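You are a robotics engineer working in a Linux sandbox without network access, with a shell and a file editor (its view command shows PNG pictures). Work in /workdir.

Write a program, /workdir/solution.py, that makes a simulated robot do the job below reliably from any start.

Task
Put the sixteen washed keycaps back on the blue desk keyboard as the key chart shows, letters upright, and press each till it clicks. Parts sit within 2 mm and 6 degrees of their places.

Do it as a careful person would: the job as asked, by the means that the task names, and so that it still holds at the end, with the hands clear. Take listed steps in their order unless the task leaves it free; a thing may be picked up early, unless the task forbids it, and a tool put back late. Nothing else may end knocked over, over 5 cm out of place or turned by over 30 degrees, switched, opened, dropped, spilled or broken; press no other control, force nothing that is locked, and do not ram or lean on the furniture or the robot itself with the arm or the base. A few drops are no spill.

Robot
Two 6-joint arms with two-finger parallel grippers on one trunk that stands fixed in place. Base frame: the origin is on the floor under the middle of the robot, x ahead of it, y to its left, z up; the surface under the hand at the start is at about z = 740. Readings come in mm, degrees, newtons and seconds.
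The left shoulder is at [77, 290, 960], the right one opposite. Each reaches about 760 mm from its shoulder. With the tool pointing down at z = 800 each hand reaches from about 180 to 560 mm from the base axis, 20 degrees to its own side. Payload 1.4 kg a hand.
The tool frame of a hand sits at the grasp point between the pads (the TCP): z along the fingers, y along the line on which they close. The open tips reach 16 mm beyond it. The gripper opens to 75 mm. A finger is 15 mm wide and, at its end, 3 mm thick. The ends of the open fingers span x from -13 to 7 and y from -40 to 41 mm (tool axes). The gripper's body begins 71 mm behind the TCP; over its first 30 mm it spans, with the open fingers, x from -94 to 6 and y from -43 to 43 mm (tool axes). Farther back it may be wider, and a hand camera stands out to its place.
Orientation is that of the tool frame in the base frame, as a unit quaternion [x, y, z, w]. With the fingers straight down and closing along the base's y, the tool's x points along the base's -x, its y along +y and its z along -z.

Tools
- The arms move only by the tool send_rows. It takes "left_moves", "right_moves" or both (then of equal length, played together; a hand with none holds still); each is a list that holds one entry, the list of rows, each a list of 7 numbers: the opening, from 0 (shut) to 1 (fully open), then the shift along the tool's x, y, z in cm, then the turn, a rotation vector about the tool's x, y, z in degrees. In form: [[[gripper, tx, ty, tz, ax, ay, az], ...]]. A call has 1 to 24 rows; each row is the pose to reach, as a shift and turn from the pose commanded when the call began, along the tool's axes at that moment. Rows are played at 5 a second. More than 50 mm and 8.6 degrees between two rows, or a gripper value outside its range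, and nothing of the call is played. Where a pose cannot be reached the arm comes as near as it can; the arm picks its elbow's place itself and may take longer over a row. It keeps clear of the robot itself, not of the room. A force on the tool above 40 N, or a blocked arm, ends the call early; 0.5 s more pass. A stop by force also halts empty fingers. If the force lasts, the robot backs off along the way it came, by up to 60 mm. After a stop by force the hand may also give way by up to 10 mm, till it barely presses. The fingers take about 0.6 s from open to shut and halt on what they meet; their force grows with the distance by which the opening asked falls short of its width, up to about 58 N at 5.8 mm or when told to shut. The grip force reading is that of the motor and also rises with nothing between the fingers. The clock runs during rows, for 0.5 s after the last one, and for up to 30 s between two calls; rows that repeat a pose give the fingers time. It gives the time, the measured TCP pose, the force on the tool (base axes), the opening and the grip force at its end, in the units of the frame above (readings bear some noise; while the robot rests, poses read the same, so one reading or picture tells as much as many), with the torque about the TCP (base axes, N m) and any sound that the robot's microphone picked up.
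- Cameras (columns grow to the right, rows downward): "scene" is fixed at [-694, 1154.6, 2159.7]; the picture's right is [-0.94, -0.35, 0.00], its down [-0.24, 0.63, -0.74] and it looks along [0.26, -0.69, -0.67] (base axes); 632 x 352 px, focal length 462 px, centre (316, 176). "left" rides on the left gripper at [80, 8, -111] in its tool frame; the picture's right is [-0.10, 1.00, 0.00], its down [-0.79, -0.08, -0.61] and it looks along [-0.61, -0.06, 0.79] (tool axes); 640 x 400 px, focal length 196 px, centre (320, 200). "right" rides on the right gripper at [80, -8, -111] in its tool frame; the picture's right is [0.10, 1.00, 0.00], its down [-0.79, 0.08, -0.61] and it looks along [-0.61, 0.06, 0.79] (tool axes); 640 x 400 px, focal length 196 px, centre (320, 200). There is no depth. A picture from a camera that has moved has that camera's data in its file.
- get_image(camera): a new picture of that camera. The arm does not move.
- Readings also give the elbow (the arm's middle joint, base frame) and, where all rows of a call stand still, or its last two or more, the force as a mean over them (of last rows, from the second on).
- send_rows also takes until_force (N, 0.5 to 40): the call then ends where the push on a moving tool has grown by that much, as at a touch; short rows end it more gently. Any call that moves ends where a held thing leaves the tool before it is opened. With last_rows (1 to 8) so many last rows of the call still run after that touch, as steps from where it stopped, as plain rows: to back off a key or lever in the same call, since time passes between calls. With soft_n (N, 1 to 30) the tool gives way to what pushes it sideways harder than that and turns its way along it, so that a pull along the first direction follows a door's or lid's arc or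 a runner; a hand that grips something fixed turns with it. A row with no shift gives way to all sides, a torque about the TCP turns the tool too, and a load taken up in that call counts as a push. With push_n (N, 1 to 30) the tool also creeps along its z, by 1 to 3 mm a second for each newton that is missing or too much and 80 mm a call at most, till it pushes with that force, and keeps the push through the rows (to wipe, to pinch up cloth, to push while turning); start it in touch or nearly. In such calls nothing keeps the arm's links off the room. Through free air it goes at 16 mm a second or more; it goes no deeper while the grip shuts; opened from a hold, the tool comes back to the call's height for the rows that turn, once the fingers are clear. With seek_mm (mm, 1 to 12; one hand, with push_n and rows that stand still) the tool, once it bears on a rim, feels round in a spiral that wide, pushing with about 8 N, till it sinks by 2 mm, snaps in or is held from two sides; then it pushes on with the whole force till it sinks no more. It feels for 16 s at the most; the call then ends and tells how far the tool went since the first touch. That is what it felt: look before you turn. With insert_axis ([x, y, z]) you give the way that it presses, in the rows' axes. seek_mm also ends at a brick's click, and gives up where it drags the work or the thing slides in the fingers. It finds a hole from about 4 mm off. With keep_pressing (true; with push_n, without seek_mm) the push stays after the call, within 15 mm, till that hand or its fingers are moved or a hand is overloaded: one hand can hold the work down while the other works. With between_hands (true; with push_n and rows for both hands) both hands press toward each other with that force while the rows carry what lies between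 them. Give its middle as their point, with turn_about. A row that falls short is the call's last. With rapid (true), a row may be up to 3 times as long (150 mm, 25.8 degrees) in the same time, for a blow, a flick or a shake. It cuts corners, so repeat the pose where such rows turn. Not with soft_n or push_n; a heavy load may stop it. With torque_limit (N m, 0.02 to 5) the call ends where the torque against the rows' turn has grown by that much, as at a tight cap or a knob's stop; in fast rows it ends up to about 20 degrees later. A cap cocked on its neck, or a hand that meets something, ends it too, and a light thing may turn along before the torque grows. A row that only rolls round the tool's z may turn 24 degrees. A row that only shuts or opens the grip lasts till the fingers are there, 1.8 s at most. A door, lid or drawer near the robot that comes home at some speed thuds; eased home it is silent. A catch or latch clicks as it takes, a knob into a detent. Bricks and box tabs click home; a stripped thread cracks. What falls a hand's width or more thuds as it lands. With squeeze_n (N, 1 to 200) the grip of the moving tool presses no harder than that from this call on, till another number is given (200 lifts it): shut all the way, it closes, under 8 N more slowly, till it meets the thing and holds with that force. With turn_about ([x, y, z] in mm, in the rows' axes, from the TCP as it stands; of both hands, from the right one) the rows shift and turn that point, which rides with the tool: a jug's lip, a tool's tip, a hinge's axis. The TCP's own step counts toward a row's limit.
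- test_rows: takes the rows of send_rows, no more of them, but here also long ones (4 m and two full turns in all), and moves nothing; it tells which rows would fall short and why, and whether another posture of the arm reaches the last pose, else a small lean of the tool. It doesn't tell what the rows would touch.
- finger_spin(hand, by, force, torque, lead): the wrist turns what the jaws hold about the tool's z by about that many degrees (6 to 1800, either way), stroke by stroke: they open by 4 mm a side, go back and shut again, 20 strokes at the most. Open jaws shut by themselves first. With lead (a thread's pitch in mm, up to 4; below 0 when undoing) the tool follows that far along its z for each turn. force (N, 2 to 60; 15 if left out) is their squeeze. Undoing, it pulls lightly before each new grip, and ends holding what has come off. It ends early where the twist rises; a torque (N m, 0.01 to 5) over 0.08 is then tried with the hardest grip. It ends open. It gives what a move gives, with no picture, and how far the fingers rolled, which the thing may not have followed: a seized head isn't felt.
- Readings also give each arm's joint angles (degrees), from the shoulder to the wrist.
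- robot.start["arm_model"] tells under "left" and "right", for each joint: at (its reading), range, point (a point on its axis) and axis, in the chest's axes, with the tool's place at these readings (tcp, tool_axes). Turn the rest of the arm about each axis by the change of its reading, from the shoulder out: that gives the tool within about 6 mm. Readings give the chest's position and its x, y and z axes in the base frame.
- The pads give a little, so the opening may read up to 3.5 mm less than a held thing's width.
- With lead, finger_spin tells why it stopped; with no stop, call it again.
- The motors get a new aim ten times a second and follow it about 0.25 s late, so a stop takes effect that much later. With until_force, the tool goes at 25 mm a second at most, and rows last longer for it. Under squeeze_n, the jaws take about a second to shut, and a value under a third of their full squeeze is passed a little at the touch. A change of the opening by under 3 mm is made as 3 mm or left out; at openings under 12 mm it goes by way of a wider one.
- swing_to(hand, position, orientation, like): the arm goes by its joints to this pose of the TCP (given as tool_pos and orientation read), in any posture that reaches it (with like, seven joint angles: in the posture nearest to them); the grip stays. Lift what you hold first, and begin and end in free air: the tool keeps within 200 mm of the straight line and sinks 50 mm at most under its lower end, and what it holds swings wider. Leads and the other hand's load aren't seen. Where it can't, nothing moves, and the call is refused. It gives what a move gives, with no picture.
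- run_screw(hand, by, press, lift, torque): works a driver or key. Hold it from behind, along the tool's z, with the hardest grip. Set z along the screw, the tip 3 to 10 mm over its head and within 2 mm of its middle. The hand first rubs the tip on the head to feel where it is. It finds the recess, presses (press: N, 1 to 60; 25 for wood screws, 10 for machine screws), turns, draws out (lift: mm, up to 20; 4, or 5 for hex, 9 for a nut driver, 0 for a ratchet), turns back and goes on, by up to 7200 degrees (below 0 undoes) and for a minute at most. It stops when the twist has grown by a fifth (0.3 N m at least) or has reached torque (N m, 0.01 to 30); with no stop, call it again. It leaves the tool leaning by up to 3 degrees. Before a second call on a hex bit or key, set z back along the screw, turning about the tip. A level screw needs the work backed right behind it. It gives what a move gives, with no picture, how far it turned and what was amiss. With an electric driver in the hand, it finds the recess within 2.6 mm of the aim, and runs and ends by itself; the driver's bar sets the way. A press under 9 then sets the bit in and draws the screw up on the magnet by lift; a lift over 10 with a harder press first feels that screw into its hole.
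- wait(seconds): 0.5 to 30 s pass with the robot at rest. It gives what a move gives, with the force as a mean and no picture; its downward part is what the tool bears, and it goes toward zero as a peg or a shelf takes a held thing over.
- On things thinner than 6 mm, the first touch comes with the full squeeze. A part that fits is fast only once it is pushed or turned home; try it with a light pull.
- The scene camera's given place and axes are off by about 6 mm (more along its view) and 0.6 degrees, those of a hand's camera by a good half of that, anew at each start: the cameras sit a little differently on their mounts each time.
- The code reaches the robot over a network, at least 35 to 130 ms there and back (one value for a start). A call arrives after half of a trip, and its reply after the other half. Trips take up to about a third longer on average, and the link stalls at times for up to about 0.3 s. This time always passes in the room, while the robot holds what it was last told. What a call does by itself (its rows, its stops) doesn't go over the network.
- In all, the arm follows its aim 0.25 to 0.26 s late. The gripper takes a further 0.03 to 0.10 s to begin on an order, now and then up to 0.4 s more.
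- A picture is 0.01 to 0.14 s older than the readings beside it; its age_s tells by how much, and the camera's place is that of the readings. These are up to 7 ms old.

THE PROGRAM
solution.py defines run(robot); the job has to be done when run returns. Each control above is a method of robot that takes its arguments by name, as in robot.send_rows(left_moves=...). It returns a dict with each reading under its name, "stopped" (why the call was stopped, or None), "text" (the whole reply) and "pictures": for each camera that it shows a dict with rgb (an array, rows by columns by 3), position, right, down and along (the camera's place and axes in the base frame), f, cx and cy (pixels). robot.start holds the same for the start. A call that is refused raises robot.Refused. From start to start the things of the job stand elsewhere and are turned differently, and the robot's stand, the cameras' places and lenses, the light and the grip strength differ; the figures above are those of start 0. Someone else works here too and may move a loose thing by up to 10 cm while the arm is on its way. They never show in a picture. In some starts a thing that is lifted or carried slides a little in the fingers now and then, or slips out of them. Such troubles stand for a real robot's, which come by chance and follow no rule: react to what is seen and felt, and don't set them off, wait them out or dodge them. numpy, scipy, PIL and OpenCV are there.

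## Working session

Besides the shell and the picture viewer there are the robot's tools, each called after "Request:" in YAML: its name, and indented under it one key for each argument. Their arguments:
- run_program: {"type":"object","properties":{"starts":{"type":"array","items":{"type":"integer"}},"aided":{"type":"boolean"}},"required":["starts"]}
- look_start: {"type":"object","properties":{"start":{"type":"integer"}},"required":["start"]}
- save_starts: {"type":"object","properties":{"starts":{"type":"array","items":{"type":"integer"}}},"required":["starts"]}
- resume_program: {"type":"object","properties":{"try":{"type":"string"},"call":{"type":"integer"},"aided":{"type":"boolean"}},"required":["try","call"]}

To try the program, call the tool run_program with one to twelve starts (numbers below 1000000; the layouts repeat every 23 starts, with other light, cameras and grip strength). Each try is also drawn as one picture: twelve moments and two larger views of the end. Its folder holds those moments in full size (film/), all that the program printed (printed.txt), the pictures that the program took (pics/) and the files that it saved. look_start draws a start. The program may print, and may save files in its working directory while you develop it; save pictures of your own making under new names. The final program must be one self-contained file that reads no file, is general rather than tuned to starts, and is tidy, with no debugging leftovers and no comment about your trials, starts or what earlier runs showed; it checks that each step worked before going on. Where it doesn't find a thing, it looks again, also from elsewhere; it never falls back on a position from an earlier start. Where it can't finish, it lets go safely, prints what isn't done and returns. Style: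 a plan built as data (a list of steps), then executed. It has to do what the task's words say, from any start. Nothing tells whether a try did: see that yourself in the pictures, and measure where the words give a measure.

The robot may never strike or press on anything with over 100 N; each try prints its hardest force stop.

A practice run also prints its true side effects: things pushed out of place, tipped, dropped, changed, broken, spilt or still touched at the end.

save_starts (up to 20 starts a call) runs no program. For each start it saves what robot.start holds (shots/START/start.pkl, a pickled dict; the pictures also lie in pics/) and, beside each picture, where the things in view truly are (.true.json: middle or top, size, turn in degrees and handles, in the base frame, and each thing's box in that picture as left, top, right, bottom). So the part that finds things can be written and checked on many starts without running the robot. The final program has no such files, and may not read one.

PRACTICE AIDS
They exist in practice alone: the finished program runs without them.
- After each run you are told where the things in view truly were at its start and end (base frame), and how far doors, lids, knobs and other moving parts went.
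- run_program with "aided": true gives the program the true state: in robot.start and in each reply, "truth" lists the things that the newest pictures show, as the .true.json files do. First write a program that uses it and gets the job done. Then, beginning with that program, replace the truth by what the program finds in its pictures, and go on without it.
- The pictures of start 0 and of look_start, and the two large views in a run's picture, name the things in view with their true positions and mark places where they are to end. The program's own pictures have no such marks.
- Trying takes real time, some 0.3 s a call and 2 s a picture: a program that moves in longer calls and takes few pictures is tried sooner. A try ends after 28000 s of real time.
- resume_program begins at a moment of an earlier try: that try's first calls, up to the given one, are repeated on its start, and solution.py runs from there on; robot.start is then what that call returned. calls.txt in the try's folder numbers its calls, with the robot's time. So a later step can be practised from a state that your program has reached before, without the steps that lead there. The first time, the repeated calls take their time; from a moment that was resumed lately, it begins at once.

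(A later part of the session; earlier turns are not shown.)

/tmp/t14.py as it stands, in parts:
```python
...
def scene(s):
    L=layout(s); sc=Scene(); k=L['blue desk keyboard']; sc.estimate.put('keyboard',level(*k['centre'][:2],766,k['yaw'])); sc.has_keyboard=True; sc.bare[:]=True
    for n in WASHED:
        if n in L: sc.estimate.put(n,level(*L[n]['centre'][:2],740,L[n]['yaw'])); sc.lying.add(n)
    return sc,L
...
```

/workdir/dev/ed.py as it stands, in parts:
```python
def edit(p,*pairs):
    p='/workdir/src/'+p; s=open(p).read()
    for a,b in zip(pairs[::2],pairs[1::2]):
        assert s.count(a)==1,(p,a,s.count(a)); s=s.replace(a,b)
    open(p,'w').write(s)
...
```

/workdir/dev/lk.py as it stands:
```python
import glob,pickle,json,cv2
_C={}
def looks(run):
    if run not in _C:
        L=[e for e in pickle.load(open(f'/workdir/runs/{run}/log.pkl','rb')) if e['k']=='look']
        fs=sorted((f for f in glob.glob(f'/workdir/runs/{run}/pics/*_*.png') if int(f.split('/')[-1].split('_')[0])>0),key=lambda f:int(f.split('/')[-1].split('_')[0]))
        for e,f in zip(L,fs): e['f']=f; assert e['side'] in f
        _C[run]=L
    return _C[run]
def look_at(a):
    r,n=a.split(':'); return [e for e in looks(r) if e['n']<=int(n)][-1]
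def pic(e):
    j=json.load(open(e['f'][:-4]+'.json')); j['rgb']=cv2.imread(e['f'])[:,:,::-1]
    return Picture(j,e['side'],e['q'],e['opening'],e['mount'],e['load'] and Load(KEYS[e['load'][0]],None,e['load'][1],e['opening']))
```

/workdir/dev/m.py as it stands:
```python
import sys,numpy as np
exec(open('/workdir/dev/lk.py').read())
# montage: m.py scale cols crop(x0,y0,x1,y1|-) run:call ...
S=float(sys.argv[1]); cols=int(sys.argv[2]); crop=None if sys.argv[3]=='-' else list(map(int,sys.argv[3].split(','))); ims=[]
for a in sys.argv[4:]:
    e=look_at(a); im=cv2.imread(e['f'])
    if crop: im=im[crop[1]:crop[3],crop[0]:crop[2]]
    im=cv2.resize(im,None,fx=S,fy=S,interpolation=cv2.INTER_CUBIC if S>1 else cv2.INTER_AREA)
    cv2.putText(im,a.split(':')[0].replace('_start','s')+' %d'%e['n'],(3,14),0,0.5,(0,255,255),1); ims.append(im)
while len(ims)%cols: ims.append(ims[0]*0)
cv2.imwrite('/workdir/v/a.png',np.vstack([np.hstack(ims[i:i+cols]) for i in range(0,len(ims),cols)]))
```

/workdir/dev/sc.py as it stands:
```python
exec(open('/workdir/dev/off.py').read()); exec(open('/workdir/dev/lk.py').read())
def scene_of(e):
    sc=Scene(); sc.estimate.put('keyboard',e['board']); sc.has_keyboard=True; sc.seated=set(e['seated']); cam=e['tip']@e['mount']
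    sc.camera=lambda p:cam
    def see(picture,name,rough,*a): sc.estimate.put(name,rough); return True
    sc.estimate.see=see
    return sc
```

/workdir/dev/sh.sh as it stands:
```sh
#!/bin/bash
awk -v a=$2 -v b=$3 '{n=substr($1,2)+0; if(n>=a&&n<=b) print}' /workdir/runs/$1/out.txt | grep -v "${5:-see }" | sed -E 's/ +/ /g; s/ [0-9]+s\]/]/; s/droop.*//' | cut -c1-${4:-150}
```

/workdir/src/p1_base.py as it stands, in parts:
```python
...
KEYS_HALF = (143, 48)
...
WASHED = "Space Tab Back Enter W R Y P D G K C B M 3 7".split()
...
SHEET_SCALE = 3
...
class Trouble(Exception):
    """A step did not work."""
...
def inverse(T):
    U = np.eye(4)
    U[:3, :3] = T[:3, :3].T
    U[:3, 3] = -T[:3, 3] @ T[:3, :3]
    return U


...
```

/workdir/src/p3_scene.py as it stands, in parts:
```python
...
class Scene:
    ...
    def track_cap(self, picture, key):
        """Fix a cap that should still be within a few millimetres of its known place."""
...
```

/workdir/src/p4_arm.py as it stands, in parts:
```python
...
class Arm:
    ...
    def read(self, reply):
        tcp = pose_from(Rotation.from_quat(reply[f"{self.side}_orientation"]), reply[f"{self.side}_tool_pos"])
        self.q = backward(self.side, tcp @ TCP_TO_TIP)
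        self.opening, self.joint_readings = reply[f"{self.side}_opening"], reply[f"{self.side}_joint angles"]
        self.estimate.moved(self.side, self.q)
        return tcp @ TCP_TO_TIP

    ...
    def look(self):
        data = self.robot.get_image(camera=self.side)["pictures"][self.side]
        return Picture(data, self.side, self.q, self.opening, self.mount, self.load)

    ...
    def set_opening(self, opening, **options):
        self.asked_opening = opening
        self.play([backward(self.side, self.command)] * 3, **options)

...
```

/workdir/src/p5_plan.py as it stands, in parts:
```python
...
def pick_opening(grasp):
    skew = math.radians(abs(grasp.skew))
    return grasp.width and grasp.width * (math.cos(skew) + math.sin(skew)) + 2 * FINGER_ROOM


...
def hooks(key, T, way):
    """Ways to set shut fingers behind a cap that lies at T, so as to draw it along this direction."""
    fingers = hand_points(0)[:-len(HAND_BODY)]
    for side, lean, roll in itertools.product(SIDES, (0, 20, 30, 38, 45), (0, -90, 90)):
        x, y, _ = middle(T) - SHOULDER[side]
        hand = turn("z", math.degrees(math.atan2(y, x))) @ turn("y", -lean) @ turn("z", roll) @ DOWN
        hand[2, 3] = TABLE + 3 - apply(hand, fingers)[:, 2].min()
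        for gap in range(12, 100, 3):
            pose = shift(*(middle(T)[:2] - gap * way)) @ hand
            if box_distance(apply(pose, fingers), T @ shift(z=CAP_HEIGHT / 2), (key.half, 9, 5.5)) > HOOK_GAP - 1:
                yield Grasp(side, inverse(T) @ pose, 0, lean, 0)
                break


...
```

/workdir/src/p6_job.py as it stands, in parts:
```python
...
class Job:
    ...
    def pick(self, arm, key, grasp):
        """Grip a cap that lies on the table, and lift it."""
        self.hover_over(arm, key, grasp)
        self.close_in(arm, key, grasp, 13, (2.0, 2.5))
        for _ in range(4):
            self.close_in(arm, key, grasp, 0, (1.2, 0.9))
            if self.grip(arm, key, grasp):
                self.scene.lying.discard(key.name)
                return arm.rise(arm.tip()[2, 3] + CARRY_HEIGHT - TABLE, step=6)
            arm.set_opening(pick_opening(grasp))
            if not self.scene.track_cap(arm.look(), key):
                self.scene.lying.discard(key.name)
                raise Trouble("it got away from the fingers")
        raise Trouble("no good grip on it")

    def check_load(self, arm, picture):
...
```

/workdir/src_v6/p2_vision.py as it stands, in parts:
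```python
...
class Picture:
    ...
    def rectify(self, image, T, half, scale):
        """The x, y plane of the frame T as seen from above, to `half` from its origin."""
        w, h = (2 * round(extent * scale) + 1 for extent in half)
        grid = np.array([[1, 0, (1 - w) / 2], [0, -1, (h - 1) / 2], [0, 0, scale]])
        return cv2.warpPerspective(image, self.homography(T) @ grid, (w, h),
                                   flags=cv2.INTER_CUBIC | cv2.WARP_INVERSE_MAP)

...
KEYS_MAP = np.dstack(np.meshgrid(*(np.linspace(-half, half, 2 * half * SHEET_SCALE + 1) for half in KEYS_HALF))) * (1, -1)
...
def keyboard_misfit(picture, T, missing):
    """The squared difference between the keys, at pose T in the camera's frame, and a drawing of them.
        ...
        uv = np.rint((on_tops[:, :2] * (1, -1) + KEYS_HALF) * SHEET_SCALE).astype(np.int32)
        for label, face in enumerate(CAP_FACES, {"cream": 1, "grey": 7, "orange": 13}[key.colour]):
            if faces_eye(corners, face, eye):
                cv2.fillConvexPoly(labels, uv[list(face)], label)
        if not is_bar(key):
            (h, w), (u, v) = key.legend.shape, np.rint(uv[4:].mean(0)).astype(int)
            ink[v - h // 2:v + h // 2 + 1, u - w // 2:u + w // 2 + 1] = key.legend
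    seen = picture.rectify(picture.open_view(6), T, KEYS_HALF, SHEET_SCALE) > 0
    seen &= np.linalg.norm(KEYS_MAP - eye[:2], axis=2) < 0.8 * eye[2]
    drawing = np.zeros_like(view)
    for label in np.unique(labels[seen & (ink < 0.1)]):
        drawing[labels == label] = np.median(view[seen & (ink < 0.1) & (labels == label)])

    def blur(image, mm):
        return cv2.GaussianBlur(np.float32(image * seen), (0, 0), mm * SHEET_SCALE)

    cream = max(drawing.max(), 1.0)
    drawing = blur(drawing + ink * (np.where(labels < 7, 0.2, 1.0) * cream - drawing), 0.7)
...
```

View /workdir/v/a.png

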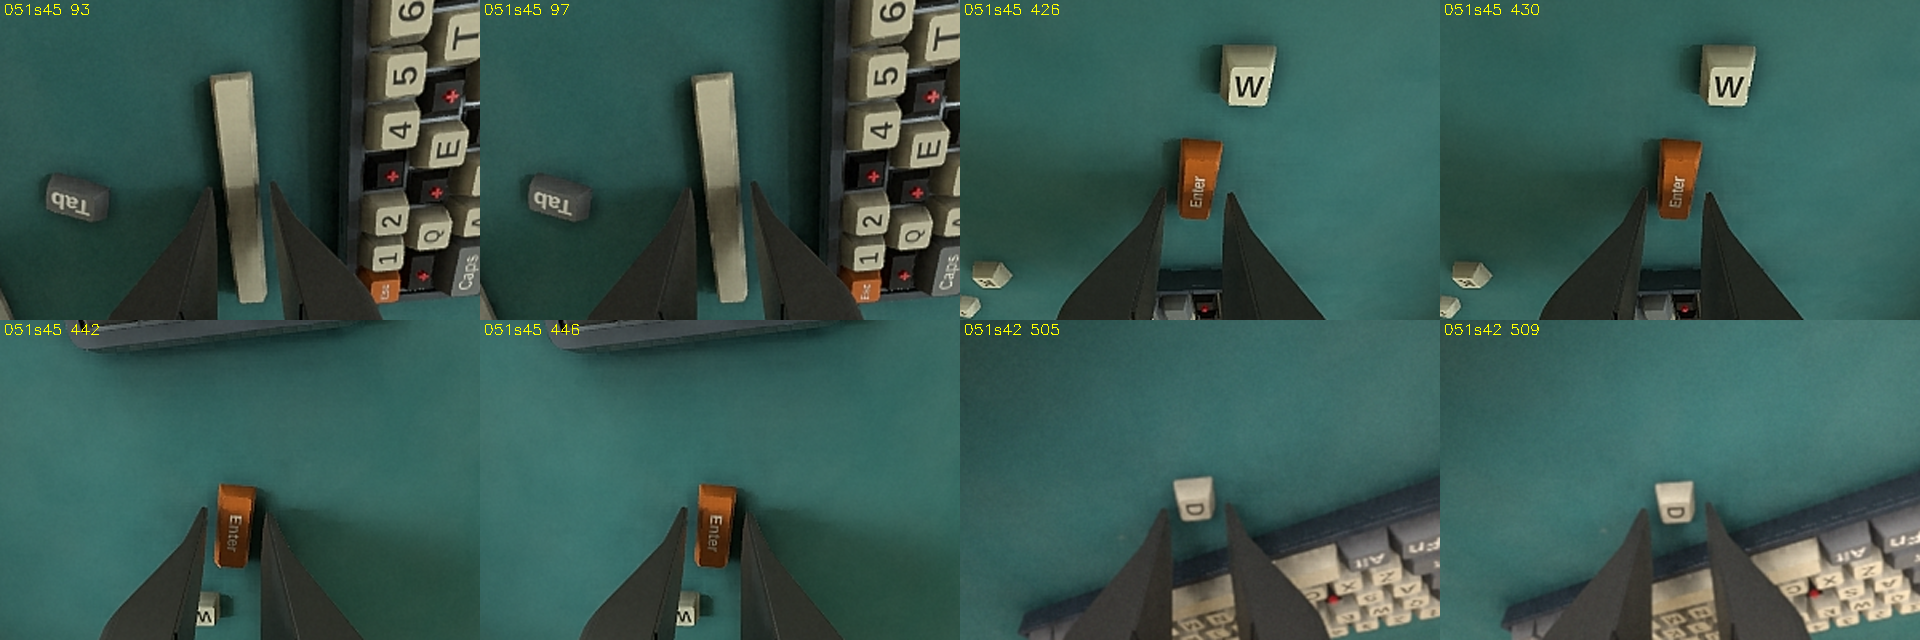

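```bash
cd /workdir; for a in "41 156 199" "39 397 405" "39 1132 1146"; do set -- $a; echo "-- $1"; bash dev/sh.sh 051_start$1 $2 $3 120 "see key" | grep -v "load \[" | tail -32; done; python3 dev/m.py 0.8 3 - 051_start40:119 051_start40:420 051_start41:170 051_start41:186 051_start39:404 051_start39:1149
```

```text
-- 41
[159] settle False [0.98 0.49 1.41] 
[160] see W 4 True tip change [-0.11 -0.02 0.02] 0.23 deg
[166] settle False [-0.37 -0.39 1.33] 
[167] see W 4 True tip change [-0.07 -0. 0.03] 0.03 deg
[171] settle True [-0.86 0.07 -0.89] 
[172] see W 4 True tip change [ 0.01 -0.02 -0.02] 0.05 deg
[174] shut 14.9
[174] feel h 6.05 est 7.47
[174] grip 14.9 [-0.06 0.2 0.95 0.27 0.41 0. ]
[175] insert
[178] settle True [0.32 0.27 0.03] 
[180] settle True [0.11 0.26 0.79] 
[181] push 6 off [-0.83 0.04 0.93] F [0.2, -0.7, 6.0] open 14.8 False
[182] push 12 off [-1.1 0.58 0.45] F [-2.0, -0.3, 13.7] open 14.8 False
[183] push 17 off [-1.59 0.57 0.25] F [-1.8, 0.3, 16.9] open 14.8 False
[184] push 22 off [-2.4 0.82 -0.19] F [-1.0, -0.7, 22.1] open 14.8 False
[185] push 27 off [-5.29 2.07 -2.65] F [-1.2, -1.2, 27.1] open 14.8 False
[190] settle False [-0.99 -0.32 -0.12] 
[192] settle True [-0.54 -0.08 -0.4 ] 
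[193] push 6 off [-0.56 0.92 0.83] F [0.0, 0.1, 7.3] open 14.8 False
[194] push 12 off [-1.37 0.4 0.34] F [-2.4, 1.0, 12.3] open 14.8 False
[195] push 17 off [-1.71 0.9 -0.04] F [-1.2, -0.3, 17.6] open 14.8 False
[196] push 22 off [-1.94 1.6 -0.59] F [-4.2, 0.2, 23.5] open 14.8 False
[197] push 27 off [-5.5 3.06 -3.33] F [-2.7, 0.4, 27.4] open 14.8 False
[199] X push_home Trouble it does not click
-- 39
[397] == seat W 12
[397] move 9.5 insert left p43 s0 w18 stem
[398] pick W left p43 s0 w18 [633. -36. 740.] -120 tilt 0
[402] see W 4 True tip change [ 0.51 -0.11 -0.04] 0.11 deg
[403] settle True [-0.45 -1.17 -0.99] 
[405] ! ['stopped in row 11 (left hand): the force on the tool passed its limit at 40 N (the readings are from after the
[405] X close_in Trouble stopped in row 11 (left hand): the force on the tool passed its limit at 40 N (the readings are
-- 39
[1134] settle True [ 0.15 -0.03 0.71] 
[1136] settle True [0.55 0.15 1.98] 
[1137] ! ['heard: snap']
[1137] push 6 off [-1.14 0.15 -0.88] F [1.1, 1.2, 5.5] open 14.5 True
[1138] OK 7
[1139] release 14.6 -> 16.3 
[1144] release 17.2 -> 14.6 STUCK
[1145] ! ['stopped in row 9 (right hand): the held thing left the tool; the commanded pose is now the measured one']
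[1145] X release Trouble stopped in row 9 (right hand): the held thing left the tool; the commanded pose is now the meas
[1146] == seat inspect
```

View /workdir/v/a.png

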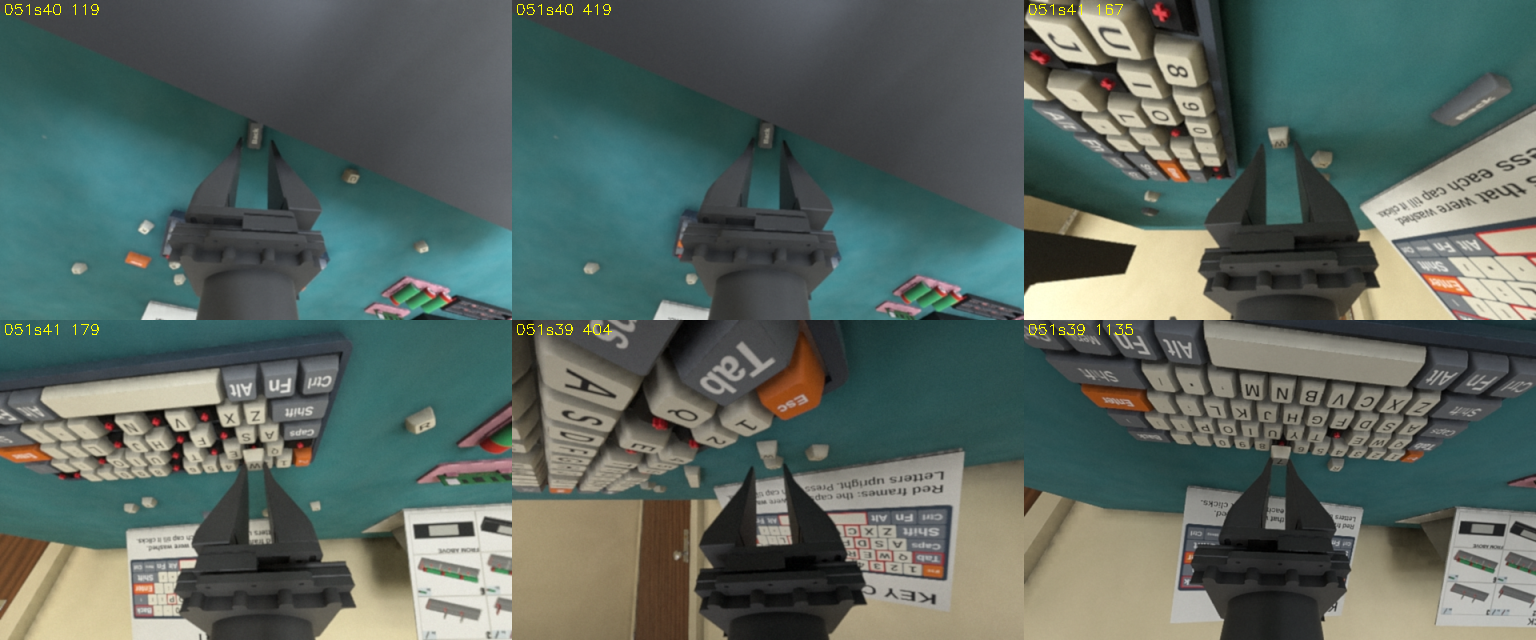

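```bash
cd /workdir; cat > /tmp/e5.py <<'E'
exec(open('/workdir/dev/ed.py').read())
edit('p6_job.py',
'''            arm.set_opening(pick_opening(grasp))
            if not self.scene.track_cap(arm.look(), key):
                self.scene.lying.discard(key.name)
                raise Trouble("it got away from the fingers")
        raise Trouble("no good grip on it")
''','''            missed = arm.opening < 8
            arm.set_opening(pick_opening(grasp))
            if missed:
                break
        self.scene.lying.discard(key.name)
        raise Trouble("the fingers get no good grip on it")
''')
E
python3 /tmp/e5.py; bash dev/sh.sh 051_start39 906 1000 120 "see \|settle" | awk 'NR<10 || NR>24' | head -30; cat > /tmp/f1.py <<'E'
exec(open('/workdir/dev/sc.py').read())
run=sys.argv[1]; a,b=int(sys.argv[2]),int(sys.argv[3]); M=[]; ims=[]
for e in looks(run):
    if a<=e['n']<=b:
        p=pic(e); T=inverse(e['tip']@e['mount'])@e['board']; m=keyboard_misfit(p,T,set(WASHED)-e['seated']); M.append(m)
        v=p.rectify(p.rgb,T,KEYS_HALF,SHEET_SCALE).clip(0,255)[:,:,::-1].copy(); v[...,2]=np.maximum(v[...,2],(np.sqrt(m[0]/(m[1]+0.3))>0.15)*255); ims.append(cv2.resize(v,None,fx=0.6,fy=0.6))
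m,s=np.sum(M,0); m=np.sqrt(m/(s+0.3)); print(m.max(),len(M))
while len(ims)%2: ims.append(ims[0]*0)
cv2.imwrite('/workdir/v/a.png',np.vstack([np.hstack(ims[i:i+2]) for i in range(0,len(ims),2)]))
E
grep litter runs/051_start39/out.txt
```

```text
[906] X hover_over Trouble there is no longer room for the hand
[906] move 20.2 drag left p45 s0 w0 ([623.0, -79.0, 740.0], 0)
[906] drag left p45 s0 w0 [677. -34.] [623. -79.]
[909] X hover_over Trouble there is no longer room for the hand
[909] move 21.6 drag left p45 s0 w0 ([642.0, -95.0, 740.0], 0)
[909] drag left p45 s0 w0 [677. -34.] [642. -95.]
[913] X hover_over Trouble it is not where it was
[918] view right [ 441. -134. 880.] 110 True lying 1 unread 18 ([675.0, -39.0, 745.0], -98.0, 0, [740.0, 751.0])
[922] view left [488. 177. 880.] 70 False lying 1 unread 18 ([675.0, -39.0, 745.0], -98.0, 0, [740.0, 751.0])
[981] view right [ 490. -191. 860.] 101 True lying 1 unread 20 ([675.0, -39.0, 745.0], -98.0, 0, [740.0, 751.0])
[981] litter [ 22. -44. 0.] ([-74.0, 156.0, 745.0], 0, -9)
[981] reach right p12 s0 w18 h 11 22 -44
[996] shut 0.0
[997] release 0.0 -> 2.0 
[1000] X salvage Trouble the fingers have missed it
[981 2291s]   litter [ 22. -44.   0.] ([-74.0, 156.0, 745.0], 0, -9)
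```

```bash
cd /workdir; python3 /tmp/f1.py 051_start39 964 981
```

```text
0.1819252 6[ WARN:0@0.694] global loadsave.cpp:1063 imwrite_ Unsupported depth image for selected encoder is fallbacked to CV_8U.
```

View /workdir/v/a.png

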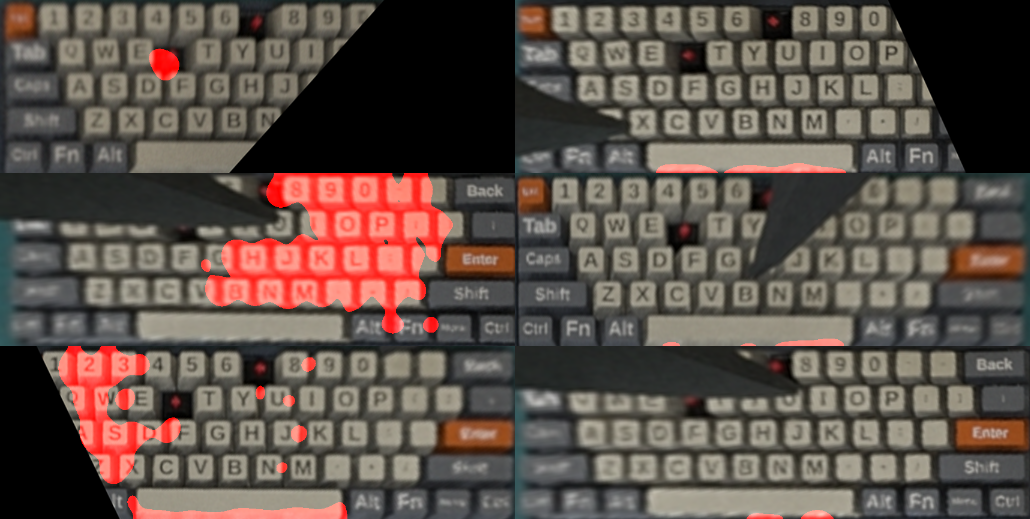

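```bash
cd /workdir; cat > /tmp/e6.py <<'E'
exec(open('/workdir/dev/ed.py').read())
edit('p2_vision.py',
'''    seen &= np.linalg.norm(KEYS_MAP - eye[:2], axis=2) < 0.8 * eye[2]
''','''    seen &= (np.linalg.norm(KEYS_MAP - eye[:2], axis=2) < 0.8 * eye[2]) & (np.abs(KEYS_MAP[..., 1]) < 44)
''')
edit('p5_plan.py','(0, 20, 30, 38, 45), (0, -90, 90)','(0, 20, 30, 38, 45, 52), (0, -90, 90)')
E
python3 /tmp/e6.py; python3 /tmp/f1.py 051_start39 964 981 2>/dev/null; python3 dev/build.py; rm -rf src_v7; cp -r src src_v7
```

```text
0.17178075 6
2141 lines
```

Request:
run_program:
  starts: [27,50,73,96,39,62,85,66]
  aided: true

```text
start 27: the program ran to its end; ended at 1421 s after 654 calls; force stops 0; side effects: none; picture: runs/053_start27/film.png
truly, at the start (base frame, mm): blue desk keyboard middle [289.0, 2.0, 753.0], turned 38.0 degrees; three keycap middle [301.0, -249.0, 745.0], turned 63.0 degrees; seven keycap middle [595.0, 0.0, 745.0], turned 105.0 degrees; back keycap middle [386.0, -188.0, 745.0], turned 16.0 degrees; tab keycap middle [437.0, -388.0, 745.0], turned 55.0 degrees; letter w keycap middle [513.0, -220.0, 745.0], turned -95.0 degrees; letter r keycap middle [576.0, 351.0, 745.0], turned 115.0 degrees; letter y keycap middle [514.0, 237.0, 745.0], turned 151.0 degrees; letter p keycap middle [252.0, -166.0, 745.0], turned -77.0 degrees; letter d keycap middle [490.0, 304.0, 745.0], turned -115.0 degrees; letter g keycap middle [588.0, -67.0, 745.0], turned 117.0 degrees; letter k keycap middle [246.0, -204.0, 745.0], turned -63.0 degrees; enter keycap middle [495.0, 137.0, 745.0], turned -103.0 degrees; letter c keycap middle [528.0, 46.0, 745.0], turned -103.0 degrees; letter b keycap middle [443.0, -309.0, 745.0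], turned -151.0 degrees; letter m keycap middle [442.0, 256.0, 745.0], turned 94.0 degrees
truly, at the end (base frame, mm): blue desk keyboard middle [289.0, 2.0, 753.0], turned 38.0 degrees; three keycap middle [206.0, -14.0, 761.0], turned 38.0 degrees; seven keycap middle [266.0, 32.0, 761.0], turned 37.0 degrees; back keycap middle [364.0, 109.0, 761.0], turned 38.0 degrees; tab keycap middle [350.0, -86.0, 745.0], turned 55.0 degrees; letter w keycap middle [210.0, -35.0, 761.0], turned 38.0 degrees; letter r keycap middle [240.0, -12.0, 761.0], turned 38.0 degrees; letter y keycap middle [270.0, 12.0, 761.0], turned 38.0 degrees; letter p keycap middle [330.0, 58.0, 761.0], turned 37.0 degrees; letter d keycap middle [240.0, -36.0, 761.0], turned 38.0 degrees; letter g keycap middle [270.0, -12.0, 761.0], turned 38.0 degrees; letter k keycap middle [316.0, 23.0, 761.0], turned 38.0 degrees; enter keycap middle [385.0, 77.0, 761.0], turned 38.0 degrees; letter c keycap middle [260.0, -45.0, 761.0], turned 38.0 degrees; letter b keycap middle [290.0, -21.0, 761.0], turned 38.0 degrees; letter m keycap middle [320.0, 2.0, 761.0], turned 38.0 degrees
Not done: the Tab cap; no hand can get at it.
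15 of 16 caps have clicked home.

start 50: the program ran to its end; ended at 1628 s after 715 calls; force stops 0; side effects: none; picture: runs/053_start50/film.png
truly, at the start (base frame, mm): blue desk keyboard middle [289.0, 2.0, 753.0], turned 38.0 degrees; three keycap middle [301.0, -249.0, 745.0], turned 63.0 degrees; seven keycap middle [595.0, 1.0, 745.0], turned 106.0 degrees; back keycap middle [386.0, -188.0, 745.0], turned 16.0 degrees; tab keycap middle [437.0, -387.0, 745.0], turned 55.0 degrees; letter w keycap middle [513.0, -220.0, 745.0], turned -95.0 degrees; letter r keycap middle [576.0, 351.0, 745.0], turned 115.0 degrees; letter y keycap middle [514.0, 237.0, 745.0], turned 151.0 degrees; letter p keycap middle [252.0, -166.0, 745.0], turned -77.0 degrees; letter d keycap middle [490.0, 304.0, 745.0], turned -115.0 degrees; letter g keycap middle [588.0, -67.0, 745.0], turned 117.0 degrees; letter k keycap middle [246.0, -204.0, 745.0], turned -63.0 degrees; enter keycap middle [495.0, 137.0, 745.0], turned -103.0 degrees; letter c keycap middle [528.0, 47.0, 745.0], turned -103.0 degrees; letter b keycap middle [443.0, -309.0, 745.0], turned -151.0 degrees; letter m keycap middle [442.0, 256.0, 745.0], turned 94.0 degrees
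truly, at the end (base frame, mm): blue desk keyboard middle [289.0, 3.0, 753.0], turned 38.0 degrees; three keycap middle [205.0, -14.0, 761.0], turned 38.0 degrees; seven keycap middle [266.0, 33.0, 761.0], turned 38.0 degrees; back keycap middle [363.0, 109.0, 761.0], turned 38.0 degrees; tab keycap middle [378.0, -88.0, 745.0], turned 54.0 degrees; letter w keycap middle [210.0, -35.0, 761.0], turned 38.0 degrees; letter r keycap middle [240.0, -12.0, 761.0], turned 38.0 degrees; letter y keycap middle [270.0, 12.0, 761.0], turned 38.0 degrees; letter p keycap middle [330.0, 59.0, 761.0], turned 38.0 degrees; letter d keycap middle [240.0, -36.0, 761.0], turned 38.0 degrees; letter g keycap middle [270.0, -12.0, 761.0], turned 38.0 degrees; letter k keycap middle [315.0, 23.0, 761.0], turned 37.0 degrees; enter keycap middle [385.0, 77.0, 761.0], turned 38.0 degrees; letter c keycap middle [259.0, -45.0, 761.0], turned 38.0 degrees; letter b keycap middle [289.0, -21.0, 761.0], turned 38.0 degrees; letter m keycap middle [319.0, 2.0, 761.0], turned 38.0 degrees
Not done: the Tab cap; no hand can get at it.
15 of 16 caps have clicked home.

start 73: the program ran to its end; ended at 3385 s after 1501 calls; force stops 0; side effects: none; picture: runs/053_start73/film.png
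truly, at the start (base frame, mm): blue desk keyboard middle [289.0, 2.0, 753.0], turned 38.0 degrees; three keycap middle [301.0, -249.0, 745.0], turned 63.0 degrees; seven keycap middle [595.0, 0.0, 745.0], turned 105.0 degrees; back keycap middle [386.0, -188.0, 745.0], turned 16.0 degrees; tab keycap middle [437.0, -388.0, 745.0], turned 55.0 degrees; letter w keycap middle [513.0, -220.0, 745.0], turned -95.0 degrees; letter r keycap middle [576.0, 351.0, 745.0], turned 115.0 degrees; letter y keycap middle [514.0, 237.0, 745.0], turned 151.0 degrees; letter p keycap middle [252.0, -166.0, 745.0], turned -77.0 degrees; letter d keycap middle [490.0, 304.0, 745.0], turned -115.0 degrees; letter k keycap middle [246.0, -204.0, 745.0], turned -63.0 degrees; enter keycap middle [495.0, 137.0, 745.0], turned -103.0 degrees; letter c keycap middle [528.0, 46.0, 745.0], turned -103.0 degrees; letter b keycap middle [443.0, -309.0, 745.0], turned -151.0 degrees; letter m keycap middle [442.0, 256.0, 745.0], turned 94.0 degrees; space bar middle [504.0, -45.0, 745.0], turned -135.0 degrees
truly, at the end (base frame, mm): blue desk keyboard middle [289.0, 2.0, 753.0], turned 38.0 degrees; three keycap middle [206.0, -15.0, 761.0], turned 38.0 degrees; seven keycap middle [429.0, 148.0, 745.0], turned 56.0 degrees; back keycap middle [364.0, 108.0, 761.0], turned 38.0 degrees; tab keycap middle [437.0, -388.0, 745.0], turned 55.0 degrees; letter w keycap middle [210.0, -35.0, 761.0], turned 38.0 degrees; letter r keycap middle [578.0, 352.0, 745.0], turned 114.0 degrees; letter y keycap middle [461.0, 179.0, 745.0], turned 61.0 degrees; letter g keycap middle [270.0, -12.0, 761.0], turned 38.0 degrees; letter k keycap middle [315.0, 23.0, 761.0], turned 38.0 degrees; enter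 keycap middle [501.0, 136.0, 745.0], turned -105.0 degrees; letter c keycap middle [260.0, -45.0, 761.0], turned 38.0 degrees; letter b keycap middle [290.0, -22.0, 761.0], turned 38.0 degrees; letter m keycap middle [441.0, 252.0, 745.0], turned 98.0 degrees; space bar middle [303.0, -35.0, 761.0], turned -142.0 degrees; green lithium cell middle [408.0, 360.0, 754.0], turned 0.0 degrees
In the step measure_fingers: the left fingers do not show clearly.
CRASH

start 96: the program ran to its end; ended at 2761 s after 1183 calls; force stops 0; side effects: none; picture: runs/053_start96/film.png
truly, at the start (base frame, mm): blue desk keyboard middle [289.0, 2.0, 753.0], turned 38.0 degrees; three keycap middle [301.0, -249.0, 745.0], turned 63.0 degrees; seven keycap middle [595.0, 0.0, 745.0], turned 105.0 degrees; back keycap middle [386.0, -188.0, 745.0], turned 16.0 degrees; tab keycap middle [437.0, -388.0, 745.0], turned 55.0 degrees; letter w keycap middle [513.0, -220.0, 745.0], turned -95.0 degrees; letter r keycap middle [576.0, 351.0, 745.0], turned 115.0 degrees; letter y keycap middle [514.0, 237.0, 745.0], turned 151.0 degrees; letter p keycap middle [252.0, -166.0, 745.0], turned -77.0 degrees; letter d keycap middle [490.0, 304.0, 745.0], turned -115.0 degrees; letter g keycap middle [588.0, -67.0, 745.0], turned 117.0 degrees; letter k keycap middle [246.0, -204.0, 745.0], turned -63.0 degrees; enter keycap middle [495.0, 137.0, 745.0], turned -103.0 degrees; letter c keycap middle [528.0, 46.0, 745.0], turned -103.0 degrees; letter b keycap middle [443.0, -309.0, 745.0], turned -151.0 degrees; letter m keycap middle [442.0, 256.0, 745.0], turned 94.0 degrees
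truly, at the end (base frame, mm): blue desk keyboard middle [289.0, 3.0, 753.0], turned 38.0 degrees; three keycap middle [206.0, -14.0, 761.0], turned 38.0 degrees; seven keycap middle [266.0, 33.0, 761.0], turned 38.0 degrees; back keycap middle [364.0, 109.0, 761.0], turned 38.0 degrees; tab keycap middle [379.0, -88.0, 745.0], turned 55.0 degrees; letter w keycap middle [210.0, -35.0, 761.0], turned 38.0 degrees; letter r keycap middle [240.0, -12.0, 761.0], turned 38.0 degrees; letter y keycap middle [270.0, 12.0, 761.0], turned 38.0 degrees; letter p keycap middle [330.0, 58.0, 761.0], turned 37.0 degrees; letter d keycap middle [240.0, -35.0, 761.0], turned 38.0 degrees; letter g keycap middle [271.0, -12.0, 761.0], turned 39.0 degrees; letter k keycap middle [316.0, 23.0, 761.0], turned 37.0 degrees; enter keycap middle [385.0, 77.0, 761.0], turned 38.0 degrees; letter c keycap middle [260.0, -45.0, 761.0], turned 38.0 degrees; letter b keycap middle [290.0, -21.0, 761.0], turned 38.0 degrees; letter m keycap middle [320.0, 2.0, 761.0], turned 38.0 degrees
Not done: the Tab cap; no hand can get at it.
15 of 16 caps have clicked home.

start 39: the program ran to its end; ended at 2540 s after 1133 calls; force stops 0; side effects: none; picture: runs/053_start39/film.png
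truly, at the start (base frame, mm): blue desk keyboard middle [522.0, -115.0, 753.0], turned -89.0 degrees; three keycap middle [415.0, -284.0, 745.0], turned -28.0 degrees; seven keycap middle [676.0, -12.0, 745.0], turned -49.0 degrees; back keycap middle [429.0, 20.0, 745.0], turned -31.0 degrees; tab keycap middle [391.0, -131.0, 745.0], turned -160.0 degrees; letter w keycap middle [632.0, -44.0, 745.0], turned -122.0 degrees; letter r keycap middle [670.0, -63.0, 745.0], turned -88.0 degrees; letter y keycap middle [272.0, -31.0, 745.0], turned -54.0 degrees; letter p keycap middle [454.0, -405.0, 745.0], turned -20.0 degrees; letter d keycap middle [419.0, -58.0, 745.0], turned -140.0 degrees; letter g keycap middle [294.0, -292.0, 745.0], turned 13.0 degrees; letter k keycap middle [618.0, -301.0, 745.0], turned -28.0 degrees; enter keycap middle [545.0, 194.0, 745.0], turned -6.0 degrees; letter c keycap middle [295.0, 37.0, 745.0], turned 67.0 degrees; letter b keycap middle [651.0, -340.0, 745.0], turned 64.0 degrees; letter m keycap middle [454.0, 122.0, 745.0], turned 85.0 degrees
truly, at the end (base frame, mm): blue desk keyboard middle [521.0, -116.0, 753.0], turned -90.0 degrees; three keycap middle [559.0, -39.0, 761.0], turned -90.0 degrees; seven keycap middle [560.0, -116.0, 761.0], turned -89.0 degrees; tab keycap middle [540.0, 13.0, 761.0], turned -90.0 degrees; letter w keycap middle [540.0, -30.0, 761.0], turned -85.0 degrees; letter r keycap middle [540.0, -68.0, 761.0], turned -89.0 degrees; letter y keycap middle [540.0, -106.0, 761.0], turned -90.0 degrees; letter d keycap middle [521.0, -54.0, 761.0], turned -84.0 degrees; letter g keycap middle [521.0, -92.0, 761.0], turned -89.0 degrees; letter k keycap middle [522.0, -149.0, 761.0],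 turned -90.0 degrees; enter keycap middle [522.0, -237.0, 761.0], turned -90.0 degrees; letter c keycap middle [502.0, -64.0, 761.0], turned -90.0 degrees; letter b keycap middle [502.0, -102.0, 761.0], turned -88.0 degrees; letter m keycap middle [503.0, -140.0, 761.0], turned -90.0 degrees; space bar middle [483.0, -104.0, 761.0], turned 90.0 degrees; green lithium cell middle [508.0, 360.0, 754.0], turned 180.0 degrees
16 of 16 caps have clicked home.

start 62: the program ran to its end; ended at 2308 s after 962 calls; force stops 1, the hardest at 40 N; side effects: none; picture: runs/053_start62/film.png
truly, at the start (base frame, mm): blue desk keyboard middle [522.0, -115.0, 753.0], turned -89.0 degrees; three keycap middle [415.0, -284.0, 745.0], turned -28.0 degrees; seven keycap middle [676.0, -12.0, 745.0], turned -49.0 degrees; back keycap middle [429.0, 20.0, 745.0], turned -31.0 degrees; tab keycap middle [391.0, -131.0, 745.0], turned -160.0 degrees; letter w keycap middle [632.0, -44.0, 745.0], turned -122.0 degrees; letter r keycap middle [670.0, -63.0, 745.0], turned -88.0 degrees; letter y keycap middle [272.0, -31.0, 745.0], turned -54.0 degrees; letter p keycap middle [454.0, -405.0, 745.0], turned -20.0 degrees; letter d keycap middle [419.0, -58.0, 745.0], turned -140.0 degrees; letter g keycap middle [294.0, -292.0, 745.0], turned 13.0 degrees; letter k keycap middle [618.0, -301.0, 745.0], turned -28.0 degrees; enter keycap middle [545.0, 194.0, 745.0], turned -6.0 degrees; letter c keycap middle [295.0, 37.0, 745.0], turned 67.0 degrees; letter b keycap middle [651.0, -340.0, 745.0], turned 64.0 degrees; letter m keycap middle [454.0, 122.0, 745.0], turned 85.0 degrees
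truly, at the end (base frame, mm): blue desk keyboard middle [521.0, -116.0, 753.0], turned -89.0 degrees; three keycap middle [559.0, -39.0, 761.0], turned -89.0 degrees; seven keycap middle [560.0, -115.0, 761.0], turned -90.0 degrees; back keycap middle [561.0, -239.0, 761.0], turned -89.0 degrees; tab keycap middle [539.0, 13.0, 761.0], turned -89.0 degrees; letter w keycap middle [539.0, -30.0, 761.0], turned -85.0 degrees; letter r keycap middle [540.0, -68.0, 761.0], turned -88.0 degrees; letter y keycap middle [540.0, -106.0, 761.0], turned -89.0 degrees; letter d keycap middle [521.0, -54.0, 761.0], turned -89.0 degrees; letter g keycap middle [521.0, -92.0, 761.0], turned -89.0 degrees; letter k keycap middle [522.0, -149.0, 761.0], turned -90.0 degrees; letter c keycap middle [502.0, -63.0, 761.0], turned -89.0 degrees; letter b keycap middle [502.0, -102.0, 761.0], turned -89.0 degrees; letter m keycap middle [503.0, -139.0, 762.0], turned -93.0 degrees; space bar middle [483.0, -104.0, 761.0], turned 91.0 degrees; green lithium cell middle [508.0, 360.0, 754.0], turned 180.0 degrees
16 of 16 caps have clicked home.

start 85: the program ran to its end; ended at 2909 s after 1163 calls; force stops 0; side effects: none; picture: runs/053_start85/film.png
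truly, at the start (base frame, mm): blue desk keyboard middle [522.0, -115.0, 753.0], turned -89.0 degrees; three keycap middle [415.0, -284.0, 745.0], turned -28.0 degrees; seven keycap middle [676.0, -12.0, 745.0], turned -49.0 degrees; back keycap middle [429.0, 20.0, 745.0], turned -31.0 degrees; tab keycap middle [391.0, -131.0, 745.0], turned -160.0 degrees; letter w keycap middle [632.0, -44.0, 745.0], turned -122.0 degrees; letter r keycap middle [670.0, -63.0, 745.0], turned -88.0 degrees; letter y keycap middle [272.0, -31.0, 745.0], turned -54.0 degrees; letter p keycap middle [454.0, -405.0, 745.0], turned -20.0 degrees; letter d keycap middle [419.0, -58.0, 745.0], turned -140.0 degrees; letter g keycap middle [294.0, -292.0, 745.0], turned 13.0 degrees; letter k keycap middle [618.0, -301.0, 745.0], turned -28.0 degrees; enter keycap middle [545.0, 194.0, 745.0], turned -6.0 degrees; letter c keycap middle [295.0, 37.0, 745.0], turned 67.0 degrees; letter b keycap middle [651.0, -340.0, 745.0], turned 64.0 degrees; letter m keycap middle [454.0, 122.0, 745.0], turned 85.0 degrees
truly, at the end (base frame, mm): blue desk keyboard middle [533.0, -45.0, 753.0], turned -89.0 degrees; three keycap middle [570.0, 31.0, 761.0], turned -89.0 degrees; seven keycap middle [571.0, -45.0, 761.0], turned -90.0 degrees; back keycap middle [573.0, -169.0, 761.0], turned -89.0 degrees; tab keycap middle [551.0, 83.0, 761.0], turned -89.0 degrees; letter w keycap middle [551.0, 41.0, 761.0], turned -86.0 degrees; letter r keycap middle [552.0, 2.0, 761.0], turned -91.0 degrees; letter y keycap middle [552.0, -36.0, 761.0], turned -89.0 degrees; letter p keycap middle [553.0, -112.0, 761.0], turned -90.0 degrees; letter d keycap middle [532.0, 16.0, 761.0], turned -89.0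 degrees; letter g keycap middle [533.0, -22.0, 761.0], turned -89.0 degrees; letter k keycap middle [534.0, -79.0, 761.0], turned -89.0 degrees; letter c keycap middle [513.0, 7.0, 761.0], turned -89.0 degrees; letter b keycap middle [514.0, -31.0, 761.0], turned -89.0 degrees; letter m keycap middle [514.0, -69.0, 761.0], turned -89.0 degrees; space bar middle [495.0, -34.0, 761.0], turned -89.0 degrees
16 of 16 caps have clicked home.

start 66: the program ran to its end; ended at 3432 s after 1501 calls; force stops 1, the hardest at 40 N; side effects: keys back is still touched; picture: runs/053_start66/film.png
truly, at the start (base frame, mm): blue desk keyboard middle [440.0, -24.0, 753.0], turned -92.0 degrees; three keycap middle [434.0, -210.0, 745.0], turned -63.0 degrees; seven keycap middle [267.0, 93.0, 745.0], turned 14.0 degrees; back keycap middle [546.0, -145.0, 745.0], turned -139.0 degrees; tab keycap middle [548.0, 31.0, 745.0], turned 130.0 degrees; letter w keycap middle [317.0, -240.0, 745.0], turned 2.0 degrees; letter r keycap middle [209.0, 115.0, 745.0], turned 12.0 degrees; letter y keycap middle [205.0, 37.0, 745.0], turned -94.0 degrees; letter p keycap middle [271.0, -105.0, 745.0], turned 176.0 degrees; letter d keycap middle [523.0, 251.0, 745.0], turned -11.0 degrees; letter g keycap middle [344.0, -173.0, 745.0], turned -58.0 degrees; letter k keycap middle [342.0, -12.0, 745.0], turned 138.0 degrees; enter keycap middle [579.0, -69.0, 745.0], turned -33.0 degrees; letter c keycap middle [569.0, -21.0, 745.0], turned 126.0 degrees; letter b keycap middle [588.0, -290.0, 745.0], turned -144.0 degrees; letter m keycap middle [524.0, -23.0, 745.0], turned -12.0 degrees
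truly, at the end (base frame, mm): blue desk keyboard middle [440.0, -24.0, 753.0], turned -92.0 degrees; three keycap middle [348.0, -32.0, 745.0], turned 138.0 degrees; seven keycap middle [274.0, 95.0, 745.0], turned 14.0 degrees; back keycap middle [550.0, -153.0, 778.0], turned -140.0 degrees; tab keycap middle [463.0, 104.0, 761.0], turned -92.0 degrees; letter w keycap middle [461.0, 61.0, 761.0], turned -92.0 degrees; letter r keycap middle [460.0, 23.0, 761.0], turned -91.0 degrees; letter y keycap middle [459.0, -15.0, 761.0], turned -92.0 degrees; letter p keycap middle [329.0, -60.0, 745.0], turned -69.0 degrees; letter d keycap middle [442.0, 38.0, 761.0], turned -92.0 degrees; letter g keycap middle [348.0, -172.0, 745.0], turned -61.0 degrees; letter k keycap middle [439.0, -57.0, 761.0], turned -92.0 degrees; enter keycap middle [474.0, -242.0, 745.0], turned -154.0 degrees; letter c keycap middle [587.0, -36.0, 745.0], turned 132.0 degrees; letter m keycap middle [523.0, -29.0, 745.0], turned -11.0 degrees; space bar middle [402.0, -11.0, 761.0], turned -92.0 degrees
In the step measure_fingers: the right fingers do not show clearly.
CRASH
```

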